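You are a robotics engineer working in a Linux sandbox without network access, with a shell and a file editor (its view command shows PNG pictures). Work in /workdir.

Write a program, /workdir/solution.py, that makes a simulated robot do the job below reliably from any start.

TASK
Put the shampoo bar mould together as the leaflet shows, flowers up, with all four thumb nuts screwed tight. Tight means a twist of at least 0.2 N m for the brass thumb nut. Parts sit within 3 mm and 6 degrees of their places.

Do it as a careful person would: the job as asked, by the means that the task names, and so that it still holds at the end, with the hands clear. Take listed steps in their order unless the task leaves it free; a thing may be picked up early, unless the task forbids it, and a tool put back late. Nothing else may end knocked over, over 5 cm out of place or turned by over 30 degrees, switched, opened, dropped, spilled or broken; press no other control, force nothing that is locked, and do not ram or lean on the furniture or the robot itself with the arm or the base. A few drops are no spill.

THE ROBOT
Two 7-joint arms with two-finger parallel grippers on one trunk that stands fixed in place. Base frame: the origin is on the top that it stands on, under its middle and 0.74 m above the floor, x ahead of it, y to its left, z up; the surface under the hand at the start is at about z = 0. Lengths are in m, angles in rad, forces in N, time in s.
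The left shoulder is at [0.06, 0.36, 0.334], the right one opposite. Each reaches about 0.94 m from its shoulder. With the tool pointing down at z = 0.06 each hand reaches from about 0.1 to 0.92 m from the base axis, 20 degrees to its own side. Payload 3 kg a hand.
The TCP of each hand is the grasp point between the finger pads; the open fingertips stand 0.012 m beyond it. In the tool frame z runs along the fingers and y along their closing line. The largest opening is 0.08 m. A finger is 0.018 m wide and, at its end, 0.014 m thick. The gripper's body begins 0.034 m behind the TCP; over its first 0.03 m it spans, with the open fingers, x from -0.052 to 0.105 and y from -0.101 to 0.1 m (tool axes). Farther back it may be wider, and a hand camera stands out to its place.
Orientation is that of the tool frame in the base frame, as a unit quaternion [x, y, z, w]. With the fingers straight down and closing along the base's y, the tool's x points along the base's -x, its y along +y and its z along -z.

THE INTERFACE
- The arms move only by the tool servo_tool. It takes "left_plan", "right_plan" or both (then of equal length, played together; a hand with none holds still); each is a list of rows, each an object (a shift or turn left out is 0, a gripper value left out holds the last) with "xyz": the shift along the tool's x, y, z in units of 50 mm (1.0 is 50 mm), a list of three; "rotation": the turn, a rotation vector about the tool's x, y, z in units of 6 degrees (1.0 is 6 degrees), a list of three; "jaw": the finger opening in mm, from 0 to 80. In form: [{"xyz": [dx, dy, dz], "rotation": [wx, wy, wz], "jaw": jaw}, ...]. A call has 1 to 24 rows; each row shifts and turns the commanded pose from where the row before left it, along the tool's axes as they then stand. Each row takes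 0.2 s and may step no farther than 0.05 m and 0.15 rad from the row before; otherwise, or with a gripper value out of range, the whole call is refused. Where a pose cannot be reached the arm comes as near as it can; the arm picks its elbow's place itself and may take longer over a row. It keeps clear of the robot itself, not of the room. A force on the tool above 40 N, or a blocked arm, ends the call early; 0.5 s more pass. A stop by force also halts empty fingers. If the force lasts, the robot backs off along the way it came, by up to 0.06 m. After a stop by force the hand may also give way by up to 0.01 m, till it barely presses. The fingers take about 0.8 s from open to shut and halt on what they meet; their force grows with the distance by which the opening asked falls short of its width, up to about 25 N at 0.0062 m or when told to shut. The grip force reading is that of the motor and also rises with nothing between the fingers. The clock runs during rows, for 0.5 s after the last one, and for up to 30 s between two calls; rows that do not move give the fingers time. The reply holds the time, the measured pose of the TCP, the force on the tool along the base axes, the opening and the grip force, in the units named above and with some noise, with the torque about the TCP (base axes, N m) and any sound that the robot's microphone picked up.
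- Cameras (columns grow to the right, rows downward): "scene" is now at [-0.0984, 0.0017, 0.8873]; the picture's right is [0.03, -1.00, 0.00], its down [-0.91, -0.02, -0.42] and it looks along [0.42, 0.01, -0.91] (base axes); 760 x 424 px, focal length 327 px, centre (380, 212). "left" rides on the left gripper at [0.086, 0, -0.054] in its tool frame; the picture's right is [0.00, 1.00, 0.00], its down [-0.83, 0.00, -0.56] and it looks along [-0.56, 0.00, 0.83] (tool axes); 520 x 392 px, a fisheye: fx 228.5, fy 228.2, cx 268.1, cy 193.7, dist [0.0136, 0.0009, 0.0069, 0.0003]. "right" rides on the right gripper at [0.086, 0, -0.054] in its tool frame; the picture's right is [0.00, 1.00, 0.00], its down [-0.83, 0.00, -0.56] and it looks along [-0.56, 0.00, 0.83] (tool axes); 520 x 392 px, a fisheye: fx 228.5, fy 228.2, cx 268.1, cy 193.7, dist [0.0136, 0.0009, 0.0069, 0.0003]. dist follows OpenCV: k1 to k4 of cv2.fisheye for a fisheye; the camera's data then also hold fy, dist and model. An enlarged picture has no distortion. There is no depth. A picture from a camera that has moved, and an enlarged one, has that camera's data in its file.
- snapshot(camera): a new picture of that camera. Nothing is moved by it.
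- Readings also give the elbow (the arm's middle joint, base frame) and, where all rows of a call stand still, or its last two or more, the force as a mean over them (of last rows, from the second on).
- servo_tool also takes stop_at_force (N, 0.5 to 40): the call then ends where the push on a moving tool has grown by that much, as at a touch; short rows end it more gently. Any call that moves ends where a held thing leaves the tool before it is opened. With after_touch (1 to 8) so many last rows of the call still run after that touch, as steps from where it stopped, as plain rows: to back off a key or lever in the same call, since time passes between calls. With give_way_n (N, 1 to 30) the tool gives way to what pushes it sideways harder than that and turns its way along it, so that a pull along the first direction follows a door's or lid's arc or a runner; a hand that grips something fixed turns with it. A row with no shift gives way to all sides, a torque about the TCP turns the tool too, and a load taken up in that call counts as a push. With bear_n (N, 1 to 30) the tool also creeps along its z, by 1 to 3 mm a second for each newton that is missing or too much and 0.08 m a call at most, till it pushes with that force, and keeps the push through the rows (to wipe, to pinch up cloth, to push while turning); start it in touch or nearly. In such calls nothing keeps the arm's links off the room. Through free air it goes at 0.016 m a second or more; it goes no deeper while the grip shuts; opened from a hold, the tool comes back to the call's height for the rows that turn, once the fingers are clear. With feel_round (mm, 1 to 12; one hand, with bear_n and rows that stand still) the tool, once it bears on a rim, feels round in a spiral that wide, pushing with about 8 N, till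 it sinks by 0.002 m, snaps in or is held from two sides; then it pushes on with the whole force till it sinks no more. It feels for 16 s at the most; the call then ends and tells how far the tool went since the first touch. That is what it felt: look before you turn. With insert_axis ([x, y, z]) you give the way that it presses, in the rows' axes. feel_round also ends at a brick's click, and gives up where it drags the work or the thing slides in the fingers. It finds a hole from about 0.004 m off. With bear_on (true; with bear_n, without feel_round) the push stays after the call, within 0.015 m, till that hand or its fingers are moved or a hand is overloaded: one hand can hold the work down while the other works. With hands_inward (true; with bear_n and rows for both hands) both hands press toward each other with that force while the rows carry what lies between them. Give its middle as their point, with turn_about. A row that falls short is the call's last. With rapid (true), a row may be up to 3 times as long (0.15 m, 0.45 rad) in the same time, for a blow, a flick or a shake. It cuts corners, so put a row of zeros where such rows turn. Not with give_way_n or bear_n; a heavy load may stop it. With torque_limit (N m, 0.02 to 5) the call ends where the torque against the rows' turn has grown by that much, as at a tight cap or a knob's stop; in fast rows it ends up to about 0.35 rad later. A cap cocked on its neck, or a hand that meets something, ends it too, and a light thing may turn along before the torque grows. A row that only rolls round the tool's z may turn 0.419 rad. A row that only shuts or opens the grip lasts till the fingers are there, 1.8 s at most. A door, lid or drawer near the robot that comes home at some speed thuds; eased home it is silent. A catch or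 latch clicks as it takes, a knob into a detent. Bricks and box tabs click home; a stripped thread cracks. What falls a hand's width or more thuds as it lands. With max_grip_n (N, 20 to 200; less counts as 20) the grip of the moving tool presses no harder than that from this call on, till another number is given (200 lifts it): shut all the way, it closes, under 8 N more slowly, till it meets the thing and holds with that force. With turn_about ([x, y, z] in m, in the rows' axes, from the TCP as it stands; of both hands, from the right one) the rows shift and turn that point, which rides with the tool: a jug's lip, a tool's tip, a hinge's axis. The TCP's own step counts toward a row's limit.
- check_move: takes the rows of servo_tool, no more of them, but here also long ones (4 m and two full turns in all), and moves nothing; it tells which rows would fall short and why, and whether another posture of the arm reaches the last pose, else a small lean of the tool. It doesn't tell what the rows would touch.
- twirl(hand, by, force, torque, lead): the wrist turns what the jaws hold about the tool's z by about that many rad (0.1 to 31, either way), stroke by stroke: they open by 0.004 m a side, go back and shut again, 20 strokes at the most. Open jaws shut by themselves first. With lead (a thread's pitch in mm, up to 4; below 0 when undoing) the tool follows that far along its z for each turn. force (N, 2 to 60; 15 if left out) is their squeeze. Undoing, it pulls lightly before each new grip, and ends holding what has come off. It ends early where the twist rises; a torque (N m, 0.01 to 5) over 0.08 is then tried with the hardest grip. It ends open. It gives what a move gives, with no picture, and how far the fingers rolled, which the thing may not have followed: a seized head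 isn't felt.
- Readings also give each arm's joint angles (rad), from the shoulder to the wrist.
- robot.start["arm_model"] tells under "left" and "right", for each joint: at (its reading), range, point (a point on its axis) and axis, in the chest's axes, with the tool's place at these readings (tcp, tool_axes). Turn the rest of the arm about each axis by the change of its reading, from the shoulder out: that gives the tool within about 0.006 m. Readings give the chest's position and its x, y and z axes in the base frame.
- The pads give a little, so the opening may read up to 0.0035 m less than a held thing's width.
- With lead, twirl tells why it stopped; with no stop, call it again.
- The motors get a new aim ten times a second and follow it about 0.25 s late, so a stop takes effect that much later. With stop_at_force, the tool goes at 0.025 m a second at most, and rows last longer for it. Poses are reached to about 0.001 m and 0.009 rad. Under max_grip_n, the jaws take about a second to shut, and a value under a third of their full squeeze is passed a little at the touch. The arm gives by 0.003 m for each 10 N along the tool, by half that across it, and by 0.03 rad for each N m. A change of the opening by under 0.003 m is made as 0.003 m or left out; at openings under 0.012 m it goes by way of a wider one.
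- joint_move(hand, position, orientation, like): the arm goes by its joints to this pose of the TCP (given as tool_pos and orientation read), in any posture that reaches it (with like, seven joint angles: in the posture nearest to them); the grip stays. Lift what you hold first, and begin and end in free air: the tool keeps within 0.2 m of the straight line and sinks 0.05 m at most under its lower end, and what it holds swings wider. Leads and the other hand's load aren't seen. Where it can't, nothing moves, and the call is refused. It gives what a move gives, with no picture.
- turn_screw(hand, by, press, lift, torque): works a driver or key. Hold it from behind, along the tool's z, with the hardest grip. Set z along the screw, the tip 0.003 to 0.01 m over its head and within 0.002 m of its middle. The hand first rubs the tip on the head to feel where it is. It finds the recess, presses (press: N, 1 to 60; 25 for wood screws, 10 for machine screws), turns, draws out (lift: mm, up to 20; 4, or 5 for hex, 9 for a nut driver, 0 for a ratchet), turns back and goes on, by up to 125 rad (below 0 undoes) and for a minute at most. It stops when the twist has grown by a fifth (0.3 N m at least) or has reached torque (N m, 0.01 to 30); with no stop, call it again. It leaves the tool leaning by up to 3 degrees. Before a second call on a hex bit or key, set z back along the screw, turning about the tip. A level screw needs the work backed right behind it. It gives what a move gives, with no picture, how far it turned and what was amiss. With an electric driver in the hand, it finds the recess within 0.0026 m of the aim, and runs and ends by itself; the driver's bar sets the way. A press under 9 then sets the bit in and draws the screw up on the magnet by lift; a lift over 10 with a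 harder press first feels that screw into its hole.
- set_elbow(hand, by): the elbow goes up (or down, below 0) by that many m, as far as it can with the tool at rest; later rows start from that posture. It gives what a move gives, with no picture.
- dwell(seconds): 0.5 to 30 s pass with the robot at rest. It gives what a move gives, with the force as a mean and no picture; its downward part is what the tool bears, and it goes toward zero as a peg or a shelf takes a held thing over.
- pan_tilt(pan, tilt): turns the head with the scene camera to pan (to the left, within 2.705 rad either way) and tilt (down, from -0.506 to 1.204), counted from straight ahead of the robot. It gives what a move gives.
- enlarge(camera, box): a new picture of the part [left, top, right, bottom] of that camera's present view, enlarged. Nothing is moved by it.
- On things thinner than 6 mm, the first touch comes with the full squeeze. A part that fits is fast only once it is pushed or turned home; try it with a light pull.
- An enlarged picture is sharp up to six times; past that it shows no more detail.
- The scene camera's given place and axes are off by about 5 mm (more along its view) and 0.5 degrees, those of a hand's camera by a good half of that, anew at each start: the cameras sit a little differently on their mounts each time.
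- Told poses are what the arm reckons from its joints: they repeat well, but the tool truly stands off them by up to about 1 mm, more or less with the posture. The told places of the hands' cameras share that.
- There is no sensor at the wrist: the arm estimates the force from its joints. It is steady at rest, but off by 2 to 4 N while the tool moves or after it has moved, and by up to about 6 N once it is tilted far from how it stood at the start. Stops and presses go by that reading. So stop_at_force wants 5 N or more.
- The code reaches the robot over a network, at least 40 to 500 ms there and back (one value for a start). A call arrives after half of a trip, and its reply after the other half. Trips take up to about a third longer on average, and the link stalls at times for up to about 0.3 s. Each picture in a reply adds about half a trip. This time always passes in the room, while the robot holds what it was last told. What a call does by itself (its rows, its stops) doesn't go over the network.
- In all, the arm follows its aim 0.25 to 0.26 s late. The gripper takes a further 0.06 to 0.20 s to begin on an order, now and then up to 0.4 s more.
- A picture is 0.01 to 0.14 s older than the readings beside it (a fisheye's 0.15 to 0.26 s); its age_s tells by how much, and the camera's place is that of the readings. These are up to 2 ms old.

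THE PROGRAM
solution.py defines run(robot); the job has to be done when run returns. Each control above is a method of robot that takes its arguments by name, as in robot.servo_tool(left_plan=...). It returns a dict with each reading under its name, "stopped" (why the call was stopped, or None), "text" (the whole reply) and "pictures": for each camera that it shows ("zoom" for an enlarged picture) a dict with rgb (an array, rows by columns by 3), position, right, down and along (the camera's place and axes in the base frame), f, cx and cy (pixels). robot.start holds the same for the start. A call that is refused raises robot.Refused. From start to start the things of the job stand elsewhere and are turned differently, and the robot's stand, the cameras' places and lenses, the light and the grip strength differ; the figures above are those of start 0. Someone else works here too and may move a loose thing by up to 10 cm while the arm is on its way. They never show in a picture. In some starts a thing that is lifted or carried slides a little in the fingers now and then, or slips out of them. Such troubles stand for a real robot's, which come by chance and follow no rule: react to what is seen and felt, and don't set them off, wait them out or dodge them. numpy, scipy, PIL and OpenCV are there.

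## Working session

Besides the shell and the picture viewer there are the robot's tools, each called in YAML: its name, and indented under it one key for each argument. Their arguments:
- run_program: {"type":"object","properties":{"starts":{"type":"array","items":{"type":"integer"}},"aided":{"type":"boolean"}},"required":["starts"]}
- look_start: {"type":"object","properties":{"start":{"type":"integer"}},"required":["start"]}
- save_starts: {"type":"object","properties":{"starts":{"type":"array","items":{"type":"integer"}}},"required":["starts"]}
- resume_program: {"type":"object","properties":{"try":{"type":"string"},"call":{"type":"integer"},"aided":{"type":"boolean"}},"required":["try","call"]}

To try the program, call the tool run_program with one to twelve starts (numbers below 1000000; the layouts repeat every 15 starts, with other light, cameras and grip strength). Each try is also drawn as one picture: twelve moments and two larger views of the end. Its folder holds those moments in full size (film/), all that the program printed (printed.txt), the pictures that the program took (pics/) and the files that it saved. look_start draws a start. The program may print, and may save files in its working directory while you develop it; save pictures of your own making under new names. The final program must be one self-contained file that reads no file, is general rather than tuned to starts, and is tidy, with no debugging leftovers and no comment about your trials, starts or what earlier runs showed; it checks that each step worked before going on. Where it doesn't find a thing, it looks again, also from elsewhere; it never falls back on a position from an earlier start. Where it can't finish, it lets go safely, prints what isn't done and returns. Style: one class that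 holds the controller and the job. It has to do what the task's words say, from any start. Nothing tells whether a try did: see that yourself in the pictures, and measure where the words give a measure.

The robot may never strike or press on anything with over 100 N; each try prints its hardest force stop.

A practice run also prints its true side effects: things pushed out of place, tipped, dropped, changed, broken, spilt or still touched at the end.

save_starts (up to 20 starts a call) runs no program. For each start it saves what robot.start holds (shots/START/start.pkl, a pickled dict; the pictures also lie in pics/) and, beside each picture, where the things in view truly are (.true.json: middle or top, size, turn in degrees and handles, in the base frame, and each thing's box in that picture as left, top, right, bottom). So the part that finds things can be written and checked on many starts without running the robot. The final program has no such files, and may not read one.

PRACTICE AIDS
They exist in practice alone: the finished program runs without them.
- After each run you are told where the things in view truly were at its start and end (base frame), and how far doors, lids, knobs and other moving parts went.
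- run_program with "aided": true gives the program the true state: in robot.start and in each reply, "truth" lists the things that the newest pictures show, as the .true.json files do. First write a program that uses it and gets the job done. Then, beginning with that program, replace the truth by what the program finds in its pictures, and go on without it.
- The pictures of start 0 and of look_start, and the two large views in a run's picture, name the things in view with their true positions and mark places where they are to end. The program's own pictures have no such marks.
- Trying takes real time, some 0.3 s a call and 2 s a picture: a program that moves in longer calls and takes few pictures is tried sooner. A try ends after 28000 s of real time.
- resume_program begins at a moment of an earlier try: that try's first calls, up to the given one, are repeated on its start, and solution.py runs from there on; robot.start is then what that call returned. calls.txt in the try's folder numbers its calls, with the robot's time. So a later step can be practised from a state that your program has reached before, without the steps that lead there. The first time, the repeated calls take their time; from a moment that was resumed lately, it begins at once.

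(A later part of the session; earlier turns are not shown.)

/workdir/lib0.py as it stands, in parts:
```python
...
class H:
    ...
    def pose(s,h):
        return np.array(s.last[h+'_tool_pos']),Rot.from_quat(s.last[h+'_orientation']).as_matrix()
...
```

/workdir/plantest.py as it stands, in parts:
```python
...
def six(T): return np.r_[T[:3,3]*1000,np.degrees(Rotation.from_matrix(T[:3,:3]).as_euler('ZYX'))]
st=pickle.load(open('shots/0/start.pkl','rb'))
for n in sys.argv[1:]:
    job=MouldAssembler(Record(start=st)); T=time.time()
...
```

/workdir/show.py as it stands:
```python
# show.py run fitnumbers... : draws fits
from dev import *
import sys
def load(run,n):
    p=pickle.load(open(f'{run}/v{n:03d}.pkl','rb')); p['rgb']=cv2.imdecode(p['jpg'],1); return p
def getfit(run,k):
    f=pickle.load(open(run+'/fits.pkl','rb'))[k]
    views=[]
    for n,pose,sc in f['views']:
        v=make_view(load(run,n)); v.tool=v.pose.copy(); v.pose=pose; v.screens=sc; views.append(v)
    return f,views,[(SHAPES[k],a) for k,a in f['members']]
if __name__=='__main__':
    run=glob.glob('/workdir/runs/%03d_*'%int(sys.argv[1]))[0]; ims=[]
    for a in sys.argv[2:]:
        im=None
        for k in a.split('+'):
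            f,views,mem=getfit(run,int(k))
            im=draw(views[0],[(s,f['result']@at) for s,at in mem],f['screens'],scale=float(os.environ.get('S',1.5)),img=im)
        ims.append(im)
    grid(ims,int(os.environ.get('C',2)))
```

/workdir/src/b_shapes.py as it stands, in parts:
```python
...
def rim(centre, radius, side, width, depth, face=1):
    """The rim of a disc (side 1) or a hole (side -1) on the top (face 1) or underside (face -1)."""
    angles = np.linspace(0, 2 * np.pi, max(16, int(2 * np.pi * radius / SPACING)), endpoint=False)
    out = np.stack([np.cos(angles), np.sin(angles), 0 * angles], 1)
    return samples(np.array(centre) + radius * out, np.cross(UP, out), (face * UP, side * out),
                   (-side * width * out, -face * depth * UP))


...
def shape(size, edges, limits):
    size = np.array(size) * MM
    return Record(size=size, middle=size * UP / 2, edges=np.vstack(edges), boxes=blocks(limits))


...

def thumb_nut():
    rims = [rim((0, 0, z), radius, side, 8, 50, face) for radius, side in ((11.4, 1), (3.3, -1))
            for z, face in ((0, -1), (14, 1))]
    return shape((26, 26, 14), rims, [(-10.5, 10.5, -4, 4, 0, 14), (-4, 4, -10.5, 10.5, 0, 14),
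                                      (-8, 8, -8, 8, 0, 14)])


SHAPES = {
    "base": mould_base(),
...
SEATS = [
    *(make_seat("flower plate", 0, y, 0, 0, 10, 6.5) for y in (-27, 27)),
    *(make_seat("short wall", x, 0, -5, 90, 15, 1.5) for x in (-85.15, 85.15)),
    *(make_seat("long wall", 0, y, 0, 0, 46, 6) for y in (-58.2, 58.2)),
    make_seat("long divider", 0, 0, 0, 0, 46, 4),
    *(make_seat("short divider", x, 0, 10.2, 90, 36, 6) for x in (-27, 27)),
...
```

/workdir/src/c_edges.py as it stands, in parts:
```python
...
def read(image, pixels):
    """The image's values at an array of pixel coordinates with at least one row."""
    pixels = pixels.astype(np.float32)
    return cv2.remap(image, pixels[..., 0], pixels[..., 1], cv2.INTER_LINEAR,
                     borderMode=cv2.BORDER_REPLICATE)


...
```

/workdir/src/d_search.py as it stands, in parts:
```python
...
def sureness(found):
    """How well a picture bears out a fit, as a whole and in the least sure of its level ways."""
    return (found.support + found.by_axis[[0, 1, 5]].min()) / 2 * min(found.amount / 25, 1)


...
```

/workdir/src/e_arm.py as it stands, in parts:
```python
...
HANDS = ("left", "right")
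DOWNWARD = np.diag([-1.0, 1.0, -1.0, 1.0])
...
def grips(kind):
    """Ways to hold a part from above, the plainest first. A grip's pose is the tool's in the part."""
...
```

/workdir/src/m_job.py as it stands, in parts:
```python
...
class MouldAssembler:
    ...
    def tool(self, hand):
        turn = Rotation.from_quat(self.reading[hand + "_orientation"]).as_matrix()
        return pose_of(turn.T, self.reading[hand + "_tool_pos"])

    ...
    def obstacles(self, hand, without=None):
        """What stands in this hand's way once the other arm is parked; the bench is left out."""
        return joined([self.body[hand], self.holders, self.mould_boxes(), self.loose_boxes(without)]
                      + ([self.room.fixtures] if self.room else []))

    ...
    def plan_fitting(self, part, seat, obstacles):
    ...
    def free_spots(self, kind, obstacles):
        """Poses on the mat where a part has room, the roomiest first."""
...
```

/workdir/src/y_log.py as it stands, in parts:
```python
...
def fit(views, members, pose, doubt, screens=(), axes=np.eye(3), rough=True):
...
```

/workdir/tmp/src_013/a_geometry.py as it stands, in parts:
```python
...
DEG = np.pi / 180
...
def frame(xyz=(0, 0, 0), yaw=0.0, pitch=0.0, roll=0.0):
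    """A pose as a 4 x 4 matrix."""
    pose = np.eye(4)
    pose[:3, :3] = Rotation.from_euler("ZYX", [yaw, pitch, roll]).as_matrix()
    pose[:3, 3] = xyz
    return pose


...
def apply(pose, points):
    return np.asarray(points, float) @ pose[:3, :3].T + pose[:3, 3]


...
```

View /workdir/start0/pics/000_scene.png

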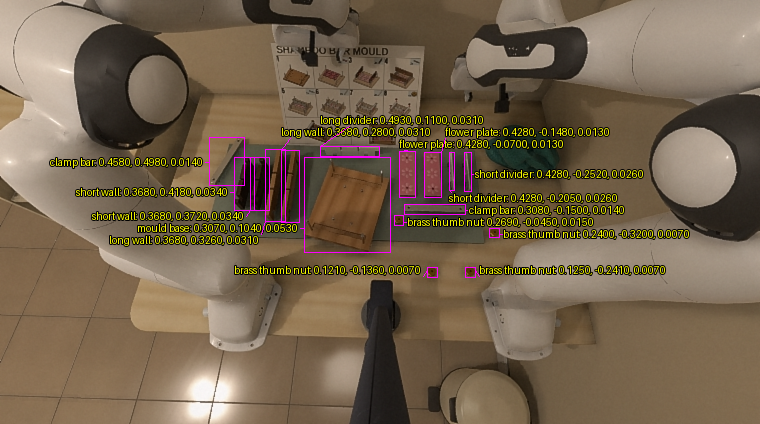

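```bash
cd /workdir && cat dev.py && cat > t26.py <<'EOF'
from show import *
import sys
def nut(r,under=True,hole=True):
    rims = [rim((0, 0, z), radius, side, 8, 50, face) for radius, side in ((r, 1), (3.3, -1)) for z, face in ((0, -1), (14, 1)) if (under or z) and (hole or side>0)]
    return shape((26, 26, 14), rims, [(-10.5, 10.5, -4, 4, 0, 14), (-4, 4, -10.5, 10.5, 0, 14), (-8, 8, -8, 8, 0, 14)])
cases={'loose':[], 'seated':[], 'held':[]}
for run in ['runs/013_start0','runs/013_start9','runs/013_start13','runs/015_start0','runs/016_start0']:
    F=pickle.load(open(run+'/fits.pkl','rb')); seen=set()
    for k,f in enumerate(F):
        if f['members'][0][0]=='thumb nut' and f['views'][0][0] not in seen and len(f['views'])==1:
            n=f['views'][0][0]; seen.add(n)
            tr=load(run,n)['truth']
            if not tr: continue
            t=min((t for t in tr if 'nut' in t['name']),key=lambda t:np.linalg.norm(t['centre']-f['pose'][:3,3]))
            kind='held' if f['axes'][2,2]<0 else 'seated' if f['pose'][2,3]>0.05 else 'loose'
            cases[kind].append((run,getfit(run,k),np.array(t['centre'])))
for kind in cases:
  print(kind,len(cases[kind]))
  for name,form in [('now',nut(11.4)),('11.25',nut(11.25)),('11.25 top',nut(11.25,False)),('11.1 top',nut(11.1,False))]:
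    E=[]
    for run,(f,views,mem),c in cases[kind]:
        r=fit(views,[(form,np.eye(4))],f['pose'],f['doubt'],f['screens'],f['axes'])
        E.append(np.r_[(apply(r.pose,form.middle)-c)@(f['axes'] if kind=='held' else np.eye(3))*1000,r.support*10,sureness(r)*10,r.amount])
    E=np.array(E); print('  ',name,'mean',E.mean(0),'sd',E.std(0)[:3],'min',E.min(0)[3:], 'max',np.abs(E).max(0)[:3])
EOF
python t26.py
```

```text
import glob,pickle,json,os,time
import numpy as np
np.set_printoptions(precision=2,suppress=True,linewidth=200)
src=''.join(open(f).read() for f in sorted(glob.glob('/workdir/src/[a-x]_*.py')))
exec(compile(src,'main','exec'))
def draw(view,members,screens=(),scale=1,g=1.4,img=None):
    im=(255*(np.clip(view.rgb,0,255)/255.)**(1/g)).astype(np.uint8)[...,::-1] if img is None else img
    im=cv2.resize(im,None,fx=scale,fy=scale,interpolation=cv2.INTER_CUBIC) if img is None else im
    e=visible_edges(view,members,joined(screens)); off,sure=nearest_edges(view,e,2.5)
    for p,o,s in zip(e.pixels,off,sure):
        c=(0,255,0) if (abs(o)<1.2 and s>0.4) else (255,0,255)
        cv2.circle(im,tuple(((p+.5)*scale-.5).round().astype(int).tolist()),0 if scale<2 else 1,c,-1)
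    return im
def grid(ims,cols,name='/workdir/tmp/m.png'):
    H=max(i.shape[0] for i in ims);W=max(i.shape[1] for i in ims)
    M=np.zeros((H*((len(ims)+cols-1)//cols),W*cols,3),np.uint8)
    for k,i in enumerate(ims): M[k//cols*H:k//cols*H+i.shape[0],k%cols*W:k%cols*W+i.shape[1]]=i
    cv2.imwrite(name,M)
def six(T): return np.r_[T[:3,3]*1000,np.degrees(Rotation.from_matrix(T[:3,:3]).as_euler('ZYX'))]
loose 15
   now mean [ 0.06 -0.21 -0.19  6.23  6.   65.48] sd [0.34 0.56 0.19] min [ 4.33  4.26 50.  ] max [0.6  1.61 0.53]
   11.25 mean [ 0.09 -0.19 -0.07  6.57  6.36 65.49] sd [0.3  0.46 0.16] min [ 4.25  4.15 50.  ] max [0.57 1.2  0.45]
   11.25 top mean [ 0.06 -0.18 -0.03  7.71  7.36 50.64] sd [0.29 0.46 0.15] min [ 5.37  4.93 47.45] max [0.46 1.23 0.38]
   11.1 top mean [ 0.07 -0.18  0.21  7.53  7.19 49.71] sd [0.32 0.38 0.16] min [ 4.96  4.82 46.52] max [0.51 0.86 0.48]
seated 31
   now mean [ 0.06 -0.06 -0.08  7.45  7.1  63.72] sd [0.6  0.58 0.49] min [ 4.63  4.25 58.65] max [1.28 1.14 1.05]
   11.25 mean [ 0.03 -0.07 -0.    7.41  7.03 63.84] sd [0.56 0.6  0.49] min [ 4.38  4.14 53.75] max [1.23 1.22 0.95]
   11.25 top mean [ 0.03 -0.06 -0.01  8.89  8.54 49.02] sd [0.56 0.59 0.48] min [ 5.68  4.55 46.66] max [1.17 1.21 0.98]
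   11.1 top mean [-0.01 -0.07  0.06  8.76  8.39 48.33] sd [0.52 0.62 0.48] min [ 5.31  4.43 45.76] max [1.1  1.28 0.84]
held 59
   now mean [-0.69 -0.3   0.81  7.19  6.81 61.3 ] sd [0.64 0.39 0.43] min [ 6.35  5.84 56.  ] max [2.59 1.04 1.59]
   11.25 mean [-0.1  -0.3   0.42  7.18  6.82 62.18] sd [0.67 0.4  0.46] min [ 6.41  5.89 56.  ] max [1.99 1.09 1.23]
   11.25 top mean [ 0.01 -0.32  0.36  9.08  8.81 46.97] sd [0.61 0.4  0.43] min [ 8.29  8.   43.55] max [1.56 1.11 1.33]
   11.1 top mean [ 0.56 -0.31  0.    9.01  8.69 46.49] sd [0.6  0.41 0.43] min [ 8.22  7.71 42.91] max [2.06 1.09 0.92]
```

```bash
cd /workdir && python - <<'EOF'
import re
s=open('src/b_shapes.py').read()
old=s[s.index("def thumb_nut():"):s.index("SHAPES = {")]
new='''def thumb_nut():
    rims = [rim((0, 0, 14), 11.25, 1, 8, 50), rim((0, 0, 14), 3.3, -1, 8, 50)]
    return shape((26, 26, 14), rims, [(-10.5, 10.5, -4, 4, 0, 14), (-4, 4, -10.5, 10.5, 0, 14),
                                      (-8, 8, -8, 8, 0, 14)])


'''
open('src/b_shapes.py','w').write(s.replace(old,new))
EOF
grep -h -A2 -E "twirl" runs/013_start*/log.txt | cut -c1-420 | head -70
```

```text
  297 521.2s twirl r [421.9 154.8 104.  -74.2  -0.    0.3] w 39.4 F [-0.1 -0.4  0.2] T [0.12, 0.01, 0.01] {'by': 31, 'force': 15, 'torque': 0.35, 'lead': 1} 
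      | fingers rolled: 18.151 / strokes: 7
  299 582.6s twirl r [421.9 155.3 102.2 -75.    0.1  -0.5] w 38.5 F [0.9 0.  0.4] T [0.14, 0.09, 0.05] {'by': 31, 'force': 15, 'torque': 0.35, 'lead': 1} 
      | fingers rolled: 15.708 / strokes: 6
  301 637.7s twirl r [422.3 154.3 100.6  94.9   0.1   0.3] w 38.3 F [-0.3 -1.9 -0.1] T [0.3, 0.02, 0.03] {'by': 31, 'force': 15, 'torque': 0.35, 'lead': 1} STOP the twist at the wrist rose to the torque asked for
      | fingers rolled: 7.261 / strokes: 6 / stopped: the twist at the wrist rose to the torque asked for
  303 639.1s servo r [422.3 154.3 100.6  94.9   0.1   0.3] w 38.3 F [-0.3 -2.   0.1] T [0.31, 0.02, 0.03]  
--
  323 733.4s twirl l [385.8   6.8 107.   86.    0.7   0.5] w 39.4 F [-0.1 -0.2 -1.8] T [0.11, 0.01, 0.33] {'by': 31, 'force': 15, 'torque': 0.35, 'lead': 1} 
      | fingers rolled: 18.85 / strokes: 7
  325 803.8s twirl l [384.2   5.8 104.4 140.3   0.1   0.9] w 38.3 F [-0.6  1.1 -1.6] T [-0.18, 0.0, -0.01] {'by': 31, 'force': 15, 'torque': 0.35, 'lead': 1} STOP it turns too hard, or the strokes slip, at about 0.26 N m
      | fingers rolled: 14.416 / strokes: 7 / stopped: it turns too hard, or the strokes slip, at about 0.26 N m
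  327 805.2s servo l [384.2   5.8 104.4 140.3   0.1   0.9] w 38.3 F [-0.4  1.2 -1.5] T [-0.18, -0.01, -0.01]  
--
  270 464.4s twirl l [371.1  21.4 101.6 116.1  -0.3  -0.7] w 38.5 F [-0.1 -0.6 -0.9] T [0.06, -0.16, -0.08] {'by': 31, 'force': 15, 'torque': 0.35, 'lead': 1} 
      | fingers rolled: 16.755 / strokes: 6
  REFUSED twirl was refused: the controller broke the call off; the robot may have moved
MISHAP twirl was refused: the controller broke the call off; the robot may have moved [('brass thumb nut', [0.097, -0.019, 0.007], -63.0, 0), ('brass thumb nut', [0.371, 0.021, 0.097], 44.0, 0), ('brass thumb nut', [0.273, -0.324, 0.007], -179.0, 0), ('brass thumb nut', [0.164, -0.176, 0.007], 29.0, 0)]
FILL thumb nut filled 11 real 1154 s
  272 532.1s servo l [371.3  21.3  99.6  75.5  -0.2  -1. ] w 46.5 F [-0.3  0.6  0.4] T [-0.17, -0.31, -0.07]  
--
  278 452.8s twirl r [190.9  96.1 110.4 -57.2   0.4   1. ] w 38.0 F [-0.9  1.  -0.9] T [-0.17, -0.33, 0.1] {'by': 31, 'force': 15, 'torque': 0.35, 'lead': 1} 
      | fingers rolled: 17.802 / strokes: 7
  280 517.3s twirl r [190.9  95.4 107.6 -57.4   0.1   0.2] w 38.0 F [-0.4 -0.3 -0.8] T [0.01, -0.07, -0.02] {'by': 31, 'force': 15, 'torque': 0.35, 'lead': 1} 
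      | fingers rolled: 15.708 / strokes: 6
  282 578.9s twirl r [191.2  94.6 106.3 -20.7  -0.4   0.2] w 38.0 F [ 0.3  0.2 -0.4] T [-0.01, -0.13, 0.08] {'by': 31, 'force': 15, 'torque': 0.35, 'lead': 1} STOP the twist at the wrist rose to the torque asked for
      | fingers rolled: 11.868 / strokes: 6 / stopped: the twist at the wrist rose to the torque asked for
  284 580.2s servo r [191.2  94.7 106.3 -20.7  -0.4   0.2] w 40.9 F [ 0.1  0.1 -0.6] T [0.0, -0.15, 0.06]  
--
  334 720.2s twirl r [257.3 231.7 104.6 143.5  -0.6   0.1] w 38.3 F [-1.4 -1.2 -0.7] T [0.12, -0.19, 0.03] {'by': 31, 'force': 15, 'torque': 0.35, 'lead': 1} 
      | fingers rolled: 10.996 / strokes: 8
  336 785.4s twirl r [256.9 231.9 101.  -36.5   0.4   0.9] w 38.6 F [-0.5 -0.6  0.2] T [-0.01, -0.13, 0.06] {'by': 31, 'force': 15, 'torque': 0.35, 'lead': 1} 
      | fingers rolled: 18.85 / strokes: 7
  REFUSED twirl was refused: the controller broke the call off; the robot may have moved
MISHAP twirl was refused: the controller broke the call off; the robot may have moved [('brass thumb nut', [0.191, 0.095, 0.093], 127.0, 0), ('brass thumb nut', [0.257, 0.232, 0.095], 72.0, 0), ('brass thumb nut', [0.242, -0.226, 0.015], 79.0, 0), ('brass thumb nut', [0.096, -0.159, 0.007], 34.0, 0)]
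FILL thumb nut filled 12 real 1598 s
  338 851.7s servo r [257.6 232.   99.9  80.8  -1.2  -0.2] w 46.2 F [-2.1 -0.3 -2. ] T [0.01, -0.29, 0.09]  
--
  REFUSED twirl was refused: the controller broke the call off; the robot may have moved
MISHAP twirl was refused: the controller broke the call off; the robot may have moved [('brass thumb nut', [0.231, 0.159, 0.112], 81.0, 1), ('brass thumb nut', [0.172, -0.134, 0.007], 0.0, 0), ('brass thumb nut', [0.279, -0.339, 0.015], 39.0, 0), ('brass thumb nut', [0.119, -0.213, 0.007], 18.0, 0)]
FILL thumb nut filled 11 real 684 s
  285 521.1s servo r [231.3 157.9 207.4 -59.1   0.8  -0.5] w 38.6 F [ 0.6  1.3 -2.1] T [-0.11, 0.07, -0.21]  
--
  360 592.1s twirl r [218.   36.9 105.  -29.4  -0.2   0.6] w 38.4 F [ 0.5 -0.2 -1.9] T [-0.06, 0.01, 0.1] {'by': 31, 'force': 15, 'torque': 0.35, 'lead': 1} 
      | fingers rolled: 17.977 / strokes: 7
  362 653.0s twirl r [217.3  37.4 102.3 -30.   -0.4   0.1] w 38.4 F [-3.  -0.4 -2.3] T [0.0, -0.33, 0.09] {'by': 31, 'force': 15, 'torque': 0.35, 'lead': 1} 
      | fingers rolled: 15.708 / strokes: 6
  364 718.0s twirl r [217.7  37.  100.7 -30.   -0.2   0.1] w 38.4 F [-0.2  0.  -2.8] T [-0.01, -0.01, 0.02] {'by': 31, 'force': 15, 'torque': 0.35, 'lead': 1} 
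      | fingers rolled: 15.708 / strokes: 6
  366 757.1s twirl r [217.9  37.  100.7  38.5   0.2   0.1] w 40.3 F [-1.5 -1.1  0. ] T [0.03, -0.14, -0.01] {'by': 31, 'force': 15, 'torque': 0.35, 'lead': 1} STOP the twist at the wrist rose to the torque asked for
      | fingers rolled: 4.398 / strokes: 4 / stopped: the twist at the wrist rose to the torque asked for
  368 758.3s servo r [217.9  37.  100.7  38.5   0.2   0.1] w 40.3 F [-1.6 -1.   0. ] T [0.03, -0.2, -0.04]  
--
  406 877.2s twirl r [215.4 189.6 112.4 -39.6   0.7   0.5] w 38.4 F [-0.8 -0.8 -2.6] T [0.01, -0.08, 0.04] {'by': 31, 'force': 15, 'torque': 0.35, 'lead': 1} 
      | fingers rolled: 18.151 / strokes: 7
  408 940.1s twirl r [214.6 189.1 112.9 -40.5   0.4   0.5] w 38.4 F [-0.9 -0.8 -3.3] T [-0.01, -0.03, 0.09] {'by': 31, 'force': 15, 'torque': 0.35, 'lead': 1} 
      | fingers rolled: 15.708 / strokes: 6
  410 1001.9s twirl r [215.1 187.9 114.5 -41.5   1.    0.6] w 38.4 F [-0.4 -0.3 -2.7] T [-0.01, -0.04, 0.11] {'by': 31, 'force': 15, 'torque': 0.35, 'lead': 1} 
      | fingers rolled: 15.708 / strokes: 6
  412 1063.1s twirl r [214.7 188.3 115.7 -42.1   1.1   1.2] w 38.4 F [-0.1 -3.1 -0.8] T [0.27, -0.07, -0.01] {'by': 31, 'force': 15, 'torque': 0.35, 'lead': 1} 
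      | fingers rolled: 15.708 / strokes: 6
  414 1124.9s twirl r [215.6 188.2 117.6 -43.1   1.    1.7] w 38.1 F [-1.8 -0.6 -0.7] T [-0.1, -0.26, -0.05] {'by': 31, 'force': 15, 'torque': 0.35, 'lead': 1} 
      | fingers rolled: 15.708 / strokes: 6
  416 1187.0s twirl r [215.9 188.7 118.2 -43.5   0.8   1.4] w 38.1 F [ 0.6 -0.5 -0.3] T [0.04, 0.06, -0.04] {'by': 31, 'force': 15, 'torque': 0.35, 'lead': 1} 
      | fingers rolled: 15.708 / strokes: 6
  418 1188.7s servo r [216.  188.7 118.1 -43.5   0.8   1.4] w 41.2 F [ 0.6 -0.5 -0.4] T [0.04, 0.07, -0.05]  
--
  438 1282.4s twirl l [417.4  39.1 102.4  90.6  -0.2  -0.5] w 38.4 F [-0.1 -0.2 -0.5] T [0.09, 0.0, 0.05] {'by': 31, 'force': 15, 'torque': 0.35, 'lead': 1} 
      | fingers rolled: 18.675 / strokes: 7
  440 1343.8s twirl l [416.8  38.8 100.8  90.    0.2  -0.8] w 38.4 F [ 0.8 -0.2  0.4] T [0.13, 0.1, -0.06] {'by': 31, 'force': 15, 'torque': 0.35, 'lead': 1} 
```

```bash
cd /workdir && python plantest.py 106 107 108 109 111 112 113 114 115 116 117 119 2>&1 | cut -c1-330
```

```text
106 missing ['thumb nut'] err 0.8 6.5s
106 r:4.2 l:12.3 lo14:2.9 lo14p-12:5.1 lo14:2.7 ro14:2.5 rr9:4.5 ro27:3.7 ro-27:2.9 l:3.7 lo-14p12:5.8 l:0.1 Tl10 l:0.0 Tl10 l:2.6 Tl10 r:4.1 Tr10 25.2s worst 5.0
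107 missing [] err 1.4 6.6s
107 ro14:5.6 l:12.0 r:4.3 lp12:4.9 r:3.0 r:1.7 rr6:6.3 ro27:3.7 ro27:2.6 lp12:6.4 lo27:3.8 r:3.2 Tr10 l:4.1 Tl10 l:5.0 Tl10 STAGE[ 195. -315.]->[308. 310.]lp-25:8.2 r:2.8 Tr10 25.2s worst 4.6
108 missing [] err 0.9 6.7s
108 r:4.2 r:12.8 r:1.7 l:3.0 lo14:1.1 l:3.5 lo-42r-9:7.0 ro27:5.2 ro-27:2.9 ro27:7.1 l:5.0 r:5.9 Tr10 STAGE[ 213. -192.]->[398.  -9.]l:1.5 r:2.6 Tr10 l:1.5 Tl10 l:2.9 Tl10 42.5s worst 12.0
109 missing [] err 2.7 6.8s
109 lo14:7.1 lo-42:10.7 l:3.0 lo14:2.8 l:1.9 l:0.3 lo-14r-6:7.6 lo-27:2.6 lo27:2.6 l:2.5 lo27:4.0 l:0.0 Tl10 STAGE[  58. -233.]->[358. 271.]lp-25:11.7 l:0.6 Tl10 STAGE[ 199. -170.]->[358. 271.]lp15:3.3 r:1.5 Tr10 STAGE[71. 43.]->[358. 271.]lp15:9.9 l:0.7 Tl10 21.7s worst 3.7
111 missing ['clamp bar'] err 8.4 7.7s
111 r:4.2 l:12.6 l:2.7 lo14p12:6.1 r:2.1 r:0.1 rr9:6.3 ro27:3.7 ro27:3.1 l:3.8 STAGE[435. 518.]->[314. 313.]lo14p12r-9:9.8 r:3.9 l:1.5 Tl10 l:0.1 Tl10 STAGE[ 249. -315.]->[394. 272.]lp-15:4.2 r:3.7 Tr10 l:1.8 Tl10 28.9s worst 4.2
112 missing [] err 2.6 6.5s
112 l:4.2 l:10.9 l:2.1 l:0.3 l:2.1 ro14:2.2 ro14r9:5.2 ro27:3.7 ro-27:2.9 l:4.0 l:2.2 l:0.4 Tl10 r:5.5 Tr10 l:2.5 Tl10 l:4.3 Tl10 21.8s worst 4.6
113 missing ['thumb nut'] err 6.1 7.1s
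113 ro14:5.0 l:11.4 l:2.0 l:1.7 l:1.7 l:0.4 lr-9:8.0 lo-27:2.6 lo-27:3.2 l:2.2 l:2.2 l:0.7 Tl10 l:3.1 Tl10 l:4.5 Tl10 NONE thumb nut[array([ 202.07, -377.  ])] Tl10 20.7s worst 3.2
114 missing [] err 1.3 7.0s
114 l:5.4 l:10.7 lo14:3.1 lo14:1.0 STAGE[401. 299.]->[ 238. -170.]lo102:6.9 l:0.0 l:0.5 lo14r-6:6.8 lo-27:2.6 lo27:2.6 lo-27:3.8 l:2.8 l:0.8 Tl10 r:2.6 Tr10 l:4.7 Tl10 STAGE[  63. -120.]->[358. -50.]lp35:6.8 l:0.0 Tl10 24.9s worst 4.7
115 missing [] err 2.9 6.7s
115 ro14:5.2 l:11.8 l:1.9 l:1.2 l:1.8 lo-27:1.5 lr-6:6.1 lo-27:2.6 lo-27:3.1 l:2.2 l:2.2 l:1.7 Tl10 l:2.3 Tl10 STAGE[ 268. -156.]->[278. 210.]lp-25:7.4 r:2.7 Tr10 STAGE[ 259. -401.]->[238. 210.]rp-25r9:10.0 r:1.3 Tr10 20.4s worst 3.2
116 missing [] err 1.0 6.6s
116 l:4.2 l:10.9 r:3.2 l:2.7 l:1.8 lo14:1.0 lr-9:5.7 lo-27:2.8 lo-27:2.6 lo-14p12:5.9 lo14:4.5 l:0.3 Tl10 r:2.0 Tr10 l:1.6 Tl10 l:0.0 Tl10 21.8s worst 3.8
117 missing [] err 1.7 6.4s
117 ro14:5.5 l:12.1 l:2.1 lo14:0.9 l:2.1 l:0.3 lr-6:6.2 lo-27:2.6 lo27:2.6 l:2.5 l:2.3 r:2.3 Tr10 l:1.5 Tl10 l:2.3 Tl10 STAGE[ 202. -254.]->[278. 310.]lp-25:8.2 r:3.4 Tr10 17.5s worst 3.2
119 missing [] err 1.8 7.5s
119 r:4.2 l:12.2 l:2.2 l:0.6 STAGE[357. 307.]->[398. 391.]ro-110:18.7 lo27:3.6 ro-27:6.1 ro27r6:7.6 ro27:3.7 ro-27:3.0 l:3.7 STAGE[417. 515.]->[358. -89.]lo-14:1.4 l:2.5 l:0.1 Tl10 l:0.6 Tl10 STAGE[ 201. -153.]->[318. -49.]lp-15:2.8 r:1.5 Tr10 l:2.5 Tl10 25.4s worst 4.5
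```

```bash
cd /workdir && cat tmp/x2.py; grep -E "##" runs/015_start0/log.txt | cut -c1-200 | head -50; grep -E "##" runs/016_start0/log.txt | cut -c1-200; tail -42 runs/016_start0/log.txt | cut -c1-200
```

```text
def main(robot):
    job = revive(robot, BLOB)
    def work():
        hand, seat = "right", SEATS[11]
        job.measure_fitting(hand, 2)
        goal = inverse(job.base) @ job.tool(hand) @ job.held.pose
        goal = seat.pose @ frame(yaw=heading(goal))
        def proud():
            return job.proud(seat, job.tool(hand) @ job.held.pose) / MM
        def off():
            return ((job.tool(hand) @ job.held.pose)[:2, 3] - (job.base @ seat.pose)[:2, 3]) / MM
        for dx, dy, cure in [(0, 0, 0), (0.6, 0, 0), (1.2, 0, 1), (-1.2, 0, 2), (0, 1.2, 1), (0, -1.2, 2), (1.3, 1.3, 1), (-1.3, -1.3, 2), (0, 0, 1)]:
            put = job.line_up(hand, seat, goal)
            aside = np.array([dx, dy, 0]) * MM
            job.reach(hand, shifted(put.ready, aside - 3 * MM * UP))
            job.slide(hand, shifted(put.tool, aside - MM * UP), step=0.005, stop_at_force=9)
            p0 = proud()
            job.measure_fitting(hand, 1)
            print("push", dx, dy, "proud %.1f/%.1f" % (p0, proud()), "off", off())
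            log("PUSH", dx, dy, "proud %.1f/%.1f" % (p0, proud()), "off", off())
            if proud() > 7 and cure:
                if cure == 1:
                    job.servo(hand, [{"xyz": [0, 0, 0]}] * 2, bear_n=8, feel_round=2)
                else:
                    a = np.arange(23) * 2 * np.pi / 7
                    pts = np.c_[np.cos(a), np.sin(a)] * (2.0 * np.minimum(np.arange(23), 22 - np.arange(23)) / 11)[:, None]
                    job.servo(hand, [{"xyz": [*(d / 50), 0]} for d in np.diff(pts, axis=0)], bear_n=6)
                job.arms[hand].aim = job.tool(hand)
                p0 = proud()
                job.measure_fitting(hand, 1)
                print("  cure", cure, "proud %.1f/%.1f" % (p0, proud()), "off", off(), "t", job.reading["time"])
                log("CURE", cure, "proud %.1f/%.1f" % (p0, proud()), "off", off())
            job.slide(hand, shifted(job.arms[hand].aim, (put.ready - job.tool(hand))[2, 3] * UP), step=0.01, stop_at_force=15)
    return job, work
## on t 507 nut [0.423, 0.154, 0.099] -7.0 [0.092, 0.106] bar 0.081 0 [0.075, 0.087] base 166.0
## rolled 4.1 t 526 nut [0.423, 0.154, 0.099] 122.0 [0.092, 0.106] bar 0.081 0 [0.075, 0.087] base 166.0
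## rolled 8.3 t 534 nut [0.423, 0.155, 0.098] -115.0 [0.091, 0.105] bar 0.081 0 [0.075, 0.087] base 166.0
## rolled 12.4 t 542 nut [0.423, 0.155, 0.098] 13.0 [0.091, 0.105] bar 0.081 0 [0.075, 0.087] base 166.0
## rolled 16.6 t 550 nut [0.423, 0.156, 0.097] 136.0 [0.09, 0.104] bar 0.081 0 [0.075, 0.087] base 167.0
## rolled 20.7 t 557 nut [0.423, 0.156, 0.096] -96.0 [0.089, 0.103] bar 0.081 0 [0.075, 0.087] base 167.0
## rolled 24.9 t 565 nut [0.423, 0.157, 0.096] 26.0 [0.089, 0.103] bar 0.081 0 [0.075, 0.087] base 167.0
## rolled 29.0 t 573 nut [0.422, 0.157, 0.095] 155.0 [0.088, 0.102] bar 0.081 0 [0.075, 0.087] base 167.0
## on t 610 nut [0.389, 0.009, 0.099] -83.0 [0.092, 0.106] bar 0.081 0 [0.075, 0.087] base 167.0
## rolled 4.1 t 628 nut [0.388, 0.009, 0.099] 42.0 [0.092, 0.106] bar 0.081 0 [0.075, 0.087] base 167.0
## rolled 8.3 t 636 nut [0.388, 0.009, 0.098] 170.0 [0.091, 0.105] bar 0.081 0 [0.075, 0.087] base 167.0
## rolled 12.4 t 644 nut [0.388, 0.009, 0.097] -67.0 [0.09, 0.104] bar 0.081 0 [0.075, 0.087] base 167.0
## rolled 16.6 t 652 nut [0.388, 0.009, 0.097] 59.0 [0.09, 0.104] bar 0.081 0 [0.075, 0.087] base 167.0
## rolled 20.7 t 660 nut [0.388, 0.009, 0.096] -174.0 [0.089, 0.103] bar 0.081 0 [0.075, 0.087] base 167.0
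## rolled 24.9 t 668 nut [0.388, 0.009, 0.095] -46.0 [0.088, 0.102] bar 0.081 0 [0.075, 0.087] base 167.0
## rolled 29.0 t 676 nut [0.388, 0.008, 0.095] 84.0 [0.088, 0.102] bar 0.081 0 [0.075, 0.087] base 167.0
## rolled 30.3 t 681 nut [0.388, 0.009, 0.095] 14.0 [0.088, 0.102] bar 0.081 0 [0.075, 0.087] base 167.0
## rolled 31.5 t 686 nut [0.388, 0.009, 0.094] -55.0 [0.087, 0.101] bar 0.081 0 [0.075, 0.087] base 167.0
## rolled 32.8 t 691 nut [0.388, 0.009, 0.094] -126.0 [0.087, 0.101] bar 0.081 0 [0.075, 0.087] base 167.0
## rolled 34.0 t 696 nut [0.388, 0.009, 0.094] 167.0 [0.087, 0.101] bar 0.081 0 [0.075, 0.087] base 167.0
## rolled 35.3 t 701 nut [0.388, 0.009, 0.094] 97.0 [0.087, 0.101] bar 0.081 0 [0.075, 0.087] base 167.0
## rolled 36.5 t 706 nut [0.388, 0.009, 0.094] 27.0 [0.087, 0.101] bar 0.081 0 [0.075, 0.087] base 167.0
## held t 711 nut [0.388, 0.009, 0.093] -30.0 [0.086, 0.1] bar 0.081 0 [0.074, 0.087] base 167.0
## held t 714 nut [0.388, 0.009, 0.093] -85.0 [0.086, 0.1] bar 0.081 1 [0.074, 0.088] base 167.0
## open t 720 nut [0.388, 0.009, 0.093] -85.0 [0.086, 0.1] bar 0.081 1 [0.074, 0.088] base 167.0
## held t 724 nut [0.387, 0.009, 0.093] -89.0 [0.086, 0.1] bar 0.081 1 [0.074, 0.088] base 167.0
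## held t 728 nut [0.387, 0.008, 0.093] -90.0 [0.086, 0.1] bar 0.081 1 [0.074, 0.088] base 167.0
## open t 733 nut [0.388, 0.009, 0.093] -90.0 [0.086, 0.1] bar 0.081 1 [0.074, 0.088] base 167.0
## held t 738 nut [0.387, 0.009, 0.093] -93.0 [0.086, 0.1] bar 0.081 1 [0.074, 0.088] base 167.0
## held t 741 nut [0.387, 0.009, 0.093] -94.0 [0.086, 0.1] bar 0.081 1 [0.074, 0.088] base 167.0
## open t 747 nut [0.387, 0.009, 0.093] -94.0 [0.086, 0.1] bar 0.081 1 [0.074, 0.088] base 167.0
## held t 762 nut [0.422, 0.156, 0.095] 97.0 [0.088, 0.102] bar 0.081 1 [0.074, 0.088] base 167.0
## held t 766 nut [0.422, 0.156, 0.095] 39.0 [0.088, 0.102] bar 0.081 0 [0.074, 0.088] base 167.0
## open t 771 nut [0.422, 0.156, 0.095] 39.0 [0.088, 0.102] bar 0.081 0 [0.074, 0.088] base 167.0
## held t 775 nut [0.422, 0.156, 0.094] -14.0 [0.087, 0.101] bar 0.081 0 [0.074, 0.087] base 167.0
## held t 779 nut [0.423, 0.156, 0.094] -72.0 [0.087, 0.101] bar 0.081 0 [0.074, 0.087] base 167.0
## open t 784 nut [0.423, 0.156, 0.094] -72.0 [0.087, 0.101] bar 0.081 0 [0.074, 0.087] base 167.0
## held t 789 nut [0.423, 0.156, 0.094] -128.0 [0.087, 0.101] bar 0.081 0 [0.074, 0.087] base 167.0
## held t 792 nut [0.423, 0.156, 0.094] 174.0 [0.087, 0.101] bar 0.081 0 [0.074, 0.087] base 167.0
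## open t 798 nut [0.423, 0.156, 0.094] 174.0 [0.087, 0.101] bar 0.081 0 [0.074, 0.087] base 167.0
  160 752.0s joint l [423.6 155.6 210.4  44.7   0.   -0.1] w 34.5 F [-0.5 -0.6 -0.9] T [0.12, -0.04, -0.07]  
  161 754.1s servo l [423.7 156.5 137.   44.7   0.   -0.1] w 34.5 F [-0.6 -0.7  0.3] T [0.21, -0.05, 0.05]  
    fit#104 v52 measure_base base [307.7 105.3   8.1 166.8   0.   -0. ] d [-0.9 -0.8 -0.1  0.  -0.   0.4] sup 0.65 sure 0.63 n 846 truth-est [-0.6 -0.3 -0. ] yaw 0.2 tilt 0
    fit#105 v52 measure_seated thumb nut [422.6 156.4  87.9 166.8  -0.3   0.2] d [ 0.1 -0.2 -1.5 -0.2  0.4 -0. ] sup 0.76 sure 0.72 n 66 truth-est [-0.7  0.6  0.1] yaw -12.8 tilt 0
    proud 1.3
  163 757.4s servo l [422.7 156.1 102.1  44.7   0.   -0.1] w 34.5 F [-0.6  0.4 -0.7] T [-0.02, 0.01, 0.08] {'stop_at_force': 10} 
  164 758.7s servo l [422.4 156.5 102.1  44.7   0.   -0.1] w 24.4 F [-1.9  2.2 -1.1] T [-0.07, -0.01, 0.14]  
  165 761.9s servo l [422.4 156.6 101.9 -12.6  -0.   -0.2] w 24.4 F [1.7 0.9 0.4] T [0.05, -0.02, 0.16]  
## held t 762 nut [0.422, 0.156, 0.095] 97.0 [0.088, 0.102] bar 0.081 1 [0.074, 0.088] base 167.0
  167 765.5s servo l [422.6 156.8 101.9 -70.   -0.1  -0.2] w 24.4 F [0.4 0.9 1.6] T [-0.04, 0.05, 0.02]  
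## held t 766 nut [0.422, 0.156, 0.095] 39.0 [0.088, 0.102] bar 0.081 0 [0.074, 0.088] base 167.0
  169 767.5s servo l [423.  156.8 102.2 -70.   -0.1  -0.2] w 34.3 F [0.8 0.6 0.5] T [-0.01, 0.01, -0.03]  
  170 769.3s servo l [422.7 156.6 102.   44.9   0.    0. ] w 34.3 F [ 1.1 -0.2 -0.9] T [0.05, 0.13, 0.1]  
    fit#106 v55 measure_base base [308.1 105.8   8.2 166.6   0.   -0. ] d [ 0.4  0.5  0.   0.  -0.  -0.2] sup 0.65 sure 0.65 n 694 truth-est [-0.  -0.8 -0.2] yaw 0.4 tilt 0
    fit#107 v55 measure_seated thumb nut [423.3 156.5  87.7 166.6  -0.1   0.4] d [ 0.2 -0.1 -2.  -0.4  0.3  0. ] sup 0.78 sure 0.76 n 65 truth-est [-1.3 -0.5  0.3] yaw 52.4 tilt 0
    proud 0.9
  172 770.9s servo l [423.2 156.6 101.8  44.5   0.    0. ] w 34.3 F [-0.3  0.  -0.5] T [0.07, -0.03, 0.15] {'stop_at_force': 10} 
## open t 771 nut [0.422, 0.156, 0.095] 39.0 [0.088, 0.102] bar 0.081 0 [0.074, 0.088] base 167.0
  173 772.1s servo l [422.8 156.9 101.8  44.4  -0.    0.1] w 24.4 F [-2.3  1.5 -0.6] T [0.16, -0.06, 0.14]  
  174 775.2s servo l [422.8 156.5 101.7 -12.6   0.1  -0. ] w 24.2 F [-0.1  0.1 -1.3] T [0.04, -0.06, 0.12]  
## held t 775 nut [0.422, 0.156, 0.094] -14.0 [0.087, 0.101] bar 0.081 0 [0.074, 0.087] base 167.0
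  176 778.9s servo l [422.8 156.  101.6 -70.    0.2  -0.1] w 24.2 F [-3.1 -0.8 -1.6] T [0.08, -0.01, 0.0]  
## held t 779 nut [0.423, 0.156, 0.094] -72.0 [0.087, 0.101] bar 0.081 0 [0.074, 0.087] base 167.0
  178 780.9s servo l [423.9 156.  102.5 -70.2   0.2  -0.1] w 34.3 F [-0.3  0.5 -1.9] T [-0.04, 0.0, 0.05]  
  179 782.6s servo l [423.1 156.  102.4  45.    0.    0. ] w 34.3 F [ 1.  -0.3 -0.8] T [0.12, 0.07, 0.04]  
    fit#108 v58 measure_base base [307.9 105.6   8.2 166.6   0.1  -0.1] d [-0.2 -0.2 -0.   0.1 -0.1  0. ] sup 0.71 sure 0.72 n 694 truth-est [ 0.2 -0.6 -0.1] yaw 0.4 tilt 0
    fit#109 v58 measure_seated thumb nut [423.  156.2  87.4 166.6   0.    0.4] d [ 0.2 -0.2 -2.2 -0.5  0.2  0. ] sup 0.77 sure 0.73 n 65 truth-est [-0.  -0.3 -0.4] yaw -58.6 tilt 0
    proud 0.6
  181 784.3s servo l [423.2 156.2 102.3  44.5   0.1   0. ] w 34.3 F [ 1.1  0.1 -0.6] T [0.09, 0.06, 0.05] {'stop_at_force': 10} 
## open t 784 nut [0.423, 0.156, 0.094] -72.0 [0.087, 0.101] bar 0.081 0 [0.074, 0.087] base 167.0
  182 785.5s servo l [422.9 156.5 102.2  44.5   0.1   0.1] w 24.9 F [-0.3  1.3 -0.1] T [0.08, 0.17, 0.06]  
  183 788.6s servo l [422.9 156.4 102.  -12.7   0.2  -0.1] w 24.9 F [ 0.  -1.1 -0.4] T [0.13, 0.03, -0.1]  
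## held t 789 nut [0.423, 0.156, 0.094] -128.0 [0.087, 0.101] bar 0.081 0 [0.074, 0.087] base 167.0
  185 792.3s servo l [422.9 156.4 101.9 -69.9   0.3  -0. ] w 24.9 F [ 0.2 -0.5 -1. ] T [0.09, -0.15, 0.01]  
## held t 792 nut [0.423, 0.156, 0.094] 174.0 [0.087, 0.101] bar 0.081 0 [0.074, 0.087] base 167.0
  187 794.3s servo l [422.9 156.1 101.8 -70.    0.    0. ] w 33.9 F [-0.2 -0.6 -0.5] T [0.1, -0.13, 0.01]  
  188 796.1s servo l [422.7 155.9 102.1  44.8  -0.3   0.1] w 33.9 F [ 0.9  0.5 -0.6] T [0.03, -0.09, -0.02]  
    fit#110 v61 measure_base base [308.  105.5   8.2 166.5   0.   -0. ] d [ 0.2 -0.2 -0.   0.  -0.  -0.1] sup 0.69 sure 0.70 n 676 truth-est [-0.  -0.4 -0.1] yaw 0.5 tilt 0
    fit#111 v61 measure_seated thumb nut [423.3 156.   87.  166.5  -0.1   0.4] d [ 0.2 -0.2 -2.6 -0.4  0.2  0. ] sup 0.74 sure 0.71 n 65 truth-est [-0.4 -0.   0. ] yaw 7.5 tilt 0
    proud 0.3
  190 797.7s servo l [423.3 156.  102.   44.4  -0.2   0.2] w 33.9 F [ 0.   0.3 -0.6] T [0.0, -0.09, -0.01] {'stop_at_force': 10} 
## open t 798 nut [0.423, 0.156, 0.094] 174.0 [0.087, 0.101] bar 0.081 0 [0.074, 0.087] base 167.0
```

```bash
cd /workdir && cat > t27.py <<'EOF'
exec(open('plantest.py').read().split("    out=[]")[0].replace("sys.argv[1:]","['113']"))
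job.fitted=14
job.loose=[p for p in job.loose if p.kind=='thumb nut' and p.pose[1,3]<-0.36]
part=job.loose[0]; print(six(part.pose), [ (t['centre'],t['tilt']) for t in truth if 'nut' in t['name']])
around={h:job.obstacles(h,part) for h in HANDS}
picks=list(job.picks(part,grips(part.kind),around)); print(len(picks))
for p in picks[:40]: print(p.hand,six(p.grip.pose@DOWNWARD),p.grip.roll/DEG,round(p.cost,1),six(p.pick.tool@DOWNWARD))
spots=job.free_spots(part.kind,around['left']); print(len(spots))
for k,s in enumerate(spots[:60]):
    plan=job.plan(picks[:12],[s@frame(yaw=t*DEG) for t in range(0,360,45)],around)
    print(k,six(s)[:2],bool(plan),bool(job.plan_fitting(Record(kind=part.kind,pose=s),SEATS[14],around)))
EOF
python t27.py 2>&1 | head -120
```

```text
113 missing ['thumb nut'] err 6.1 7.0s
[ 202.07 -377.      4.6     0.    -26.     -0.  ] [([0.088, -0.1, 0.007], 0), ([0.219, -0.24, 0.015], 0), ([0.199, -0.377, 0.009], 16), ([0.249, -0.291, 0.015], 0)]
44
left [   6.65    1.78   17.49 -165.    -35.      0.  ] 0.0 12.2 [ 200.38 -375.22   23.24 -167.58   -9.71    6.61]
left [   5.96    3.44   17.49 -150.    -35.      0.  ] 0.0 12.2 [ 199.76 -373.56   22.94 -155.27  -11.8    12.94]
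left [   6.65    1.78   19.99 -165.    -35.      0.  ] 0.0 13.9 [ 199.28 -375.22   25.49 -167.58   -9.71    6.61]
left [   5.96    3.44   19.99 -150.    -35.      0.  ] 0.0 13.7 [ 198.66 -373.56   25.18 -155.27  -11.8    12.94]
left [   8.2     2.2    17.35 -165.    -45.      0.  ] 0.0 12.8 [ 201.83 -374.8    23.79 -168.8   -19.64    6.92]
left [   7.35    4.24   17.35 -150.    -45.      0.  ] 0.0 11.6 [ 201.07 -372.76   23.42 -157.66  -21.54   13.63]
left [   6.65    1.78   17.49 -165.    -35.      0.  ] -9.0 14.2 [ 200.38 -375.22   23.24 -167.58   -9.71   15.61]
left [   5.96    3.44   17.49 -150.    -35.      0.  ] 9.0 14.2 [ 199.76 -373.56   22.94 -155.27  -11.8     3.94]
left [   4.87    4.87   17.49 -135.    -35.      0.  ] 9.0 14.2 [ 198.77 -372.13   22.46 -143.12  -15.17    9.74]
left [   6.65    1.78   22.49 -165.    -35.      0.  ] 0.0 16.3 [ 198.18 -375.22   27.73 -167.58   -9.71    6.61]
left [   5.96    3.44   22.49 -150.    -35.      0.  ] 0.0 15.3 [ 197.57 -373.56   27.43 -155.27  -11.8    12.94]
left [  8.49  -0.    19.85 180.   -45.     0.  ] 0.0 14.0 [ 200.99 -377.     26.16  180.    -19.      0.  ]
left [   8.2     2.2    19.85 -165.    -45.      0.  ] 0.0 14.4 [ 200.73 -374.8    26.04 -168.8   -19.64    6.92]
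left [   7.35    4.24   19.85 -150.    -45.      0.  ] 0.0 13.1 [ 199.97 -372.76   25.66 -157.66  -21.54   13.63]
left [   6.      6.     19.85 -135.    -45.      0.  ] 0.0 14.4 [ 198.76 -371.     25.07 -146.64  -24.6    19.94]
left [  6.88  -0.    19.99 180.   -35.     0.  ] -9.0 16.7 [ 199.49 -377.     25.59  180.     -9.      9.  ]
left [   6.65    1.78   19.99 -165.    -35.      0.  ] -9.0 15.8 [ 199.28 -375.22   25.49 -167.58   -9.71   15.61]
left [   5.96    3.44   19.99 -150.    -35.      0.  ] -9.0 18.7 [ 198.66 -373.56   25.18 -155.27  -11.8    21.94]
left [   5.96    3.44   19.99 -150.    -35.      0.  ] 9.0 15.8 [ 198.66 -373.56   25.18 -155.27  -11.8     3.94]
left [   4.87    4.87   19.99 -135.    -35.      0.  ] 9.0 15.8 [ 197.68 -372.13   24.71 -143.12  -15.17    9.74]
left [   8.2     2.2    17.35 -165.    -45.      0.  ] -9.0 13.9 [ 201.83 -374.8    23.79 -168.8   -19.64   15.92]
left [   6.      6.     17.35 -135.    -45.      0.  ] 9.0 13.5 [ 199.86 -371.     22.83 -146.64  -24.6    10.94]
left [  8.49  -0.    22.35 180.   -45.     0.  ] 0.0 15.6 [ 199.9  -377.     28.41  180.    -19.      0.  ]
left [   8.2     2.2    22.35 -165.    -45.      0.  ] 0.0 16.0 [ 199.64 -374.8    28.28 -168.8   -19.64    6.92]
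left [   7.35    4.24   22.35 -150.    -45.      0.  ] 0.0 14.7 [ 198.88 -372.76   27.91 -157.66  -21.54   13.63]
left [   6.      6.     22.35 -135.    -45.      0.  ] 0.0 14.6 [ 197.66 -371.     27.32 -146.64  -24.6    19.94]
left [  6.88  -0.    22.49 180.   -35.     0.  ] -9.0 18.9 [ 198.39 -377.     27.84  180.     -9.      9.  ]
left [   6.65    1.78   22.49 -165.    -35.      0.  ] -9.0 17.3 [ 198.18 -375.22   27.73 -167.58   -9.71   15.61]
left [   5.96    3.44   22.49 -150.    -35.      0.  ] 9.0 17.4 [ 197.57 -373.56   27.43 -155.27  -11.8     3.94]
left [   4.87    4.87   22.49 -135.    -35.      0.  ] 9.0 17.3 [ 196.58 -372.13   26.95 -143.12  -15.17    9.74]
left [  8.2   -2.2   19.85 165.   -45.     0.  ] -9.0 16.8 [ 200.73 -379.2    26.04  168.79  -19.64    2.08]
left [  8.49  -0.    19.85 180.   -45.     0.  ] -9.0 17.3 [ 200.99 -377.     26.16  180.    -19.      9.  ]
left [   8.2     2.2    19.85 -165.    -45.      0.  ] -9.0 15.5 [ 200.73 -374.8    26.04 -168.8   -19.64   15.92]
left [   8.2     2.2    19.85 -165.    -45.      0.  ] 9.0 15.8 [ 200.73 -374.8    26.04 -168.8   -19.64   -2.08]
left [   7.35    4.24   19.85 -150.    -45.      0.  ] -9.0 17.7 [ 199.97 -372.76   25.66 -157.66  -21.54   22.63]
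left [   7.35    4.24   19.85 -150.    -45.      0.  ] 9.0 16.3 [ 199.97 -372.76   25.66 -157.66  -21.54    4.63]
left [   6.      6.     19.85 -135.    -45.      0.  ] 9.0 15.0 [ 198.76 -371.     25.07 -146.64  -24.6    10.94]
left [  8.2   -2.2   22.35 165.   -45.     0.  ] -9.0 18.4 [ 199.64 -379.19   28.28  168.79  -19.64    2.08]
left [  8.49  -0.    22.35 180.   -45.     0.  ] -9.0 18.9 [ 199.9  -377.     28.41  180.    -19.      9.  ]
left [   8.2     2.2    22.35 -165.    -45.      0.  ] -9.0 17.1 [ 199.64 -374.8    28.28 -168.8   -19.64   15.92]
75
0 [237.28 208.71] False True
1 [277.28 208.7 ] False True
2 [317.28 208.7 ] False True
3 [357.28 208.69] False True
4 [397.28 208.69] False True
5 [437.28 208.68] True True
6 [ 237.22 -191.29] False True
7 [ 277.22 -191.3 ] False True
8 [ 317.22 -191.3 ] False True
9 [ 357.22 -191.31] False True
10 [ 397.22 -191.31] False True
11 [ 437.22 -191.32] True True
12 [237.29 248.71] False True
13 [277.29 248.7 ] False True
14 [317.29 248.7 ] False True
15 [357.29 248.69] False True
16 [397.29 248.68] False True
17 [437.29 248.68] True True
18 [ 237.22 -231.29] False True
19 [ 277.22 -231.3 ] False True
20 [ 317.22 -231.3 ] False True
21 [237.29 288.71] False True
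22 [277.29 288.7 ] False True
23 [317.29 288.7 ] False True
24 [357.29 288.69] False True
25 [397.29 288.68] False True
26 [437.29 288.68] True True
27 [ 237.21 -271.29] False True
28 [ 277.21 -271.3 ] False True
29 [ 317.21 -271.3 ] False True
30 [237.3  328.71] False True
31 [277.3 328.7] True True
32 [317.3 328.7] True True
33 [357.3  328.69] True True
34 [397.3  328.68] True True
35 [437.3  328.68] True True
36 [477.3  328.67] True True
37 [ 237.2  -311.29] False True
38 [ 277.2 -311.3] False True
39 [ 437.21 -231.32] False True
40 [ 397.22 -231.31] False True
41 [ 357.22 -231.31] False True
42 [477.29 288.67] True True
43 [ 317.2 -311.3] False True
44 [237.3  368.71] True False
45 [277.3 368.7] True True
46 [317.3 368.7] True True
47 [357.3  368.69] True True
48 [397.3  368.68] True True
49 [437.3  368.68] True True
50 [477.3  368.67] True True
51 [ 237.2  -351.29] False True
52 [ 277.2 -351.3] False True
53 [ 317.2 -351.3] False True
54 [ 477.23 -151.33] False True
55 [ 477.22 -191.33] False True
56 [477.28 208.67] False True
57 [477.27 128.67] False True
58 [ 477.23 -111.33] False True
59 [ 477.21 -231.33] False True
```

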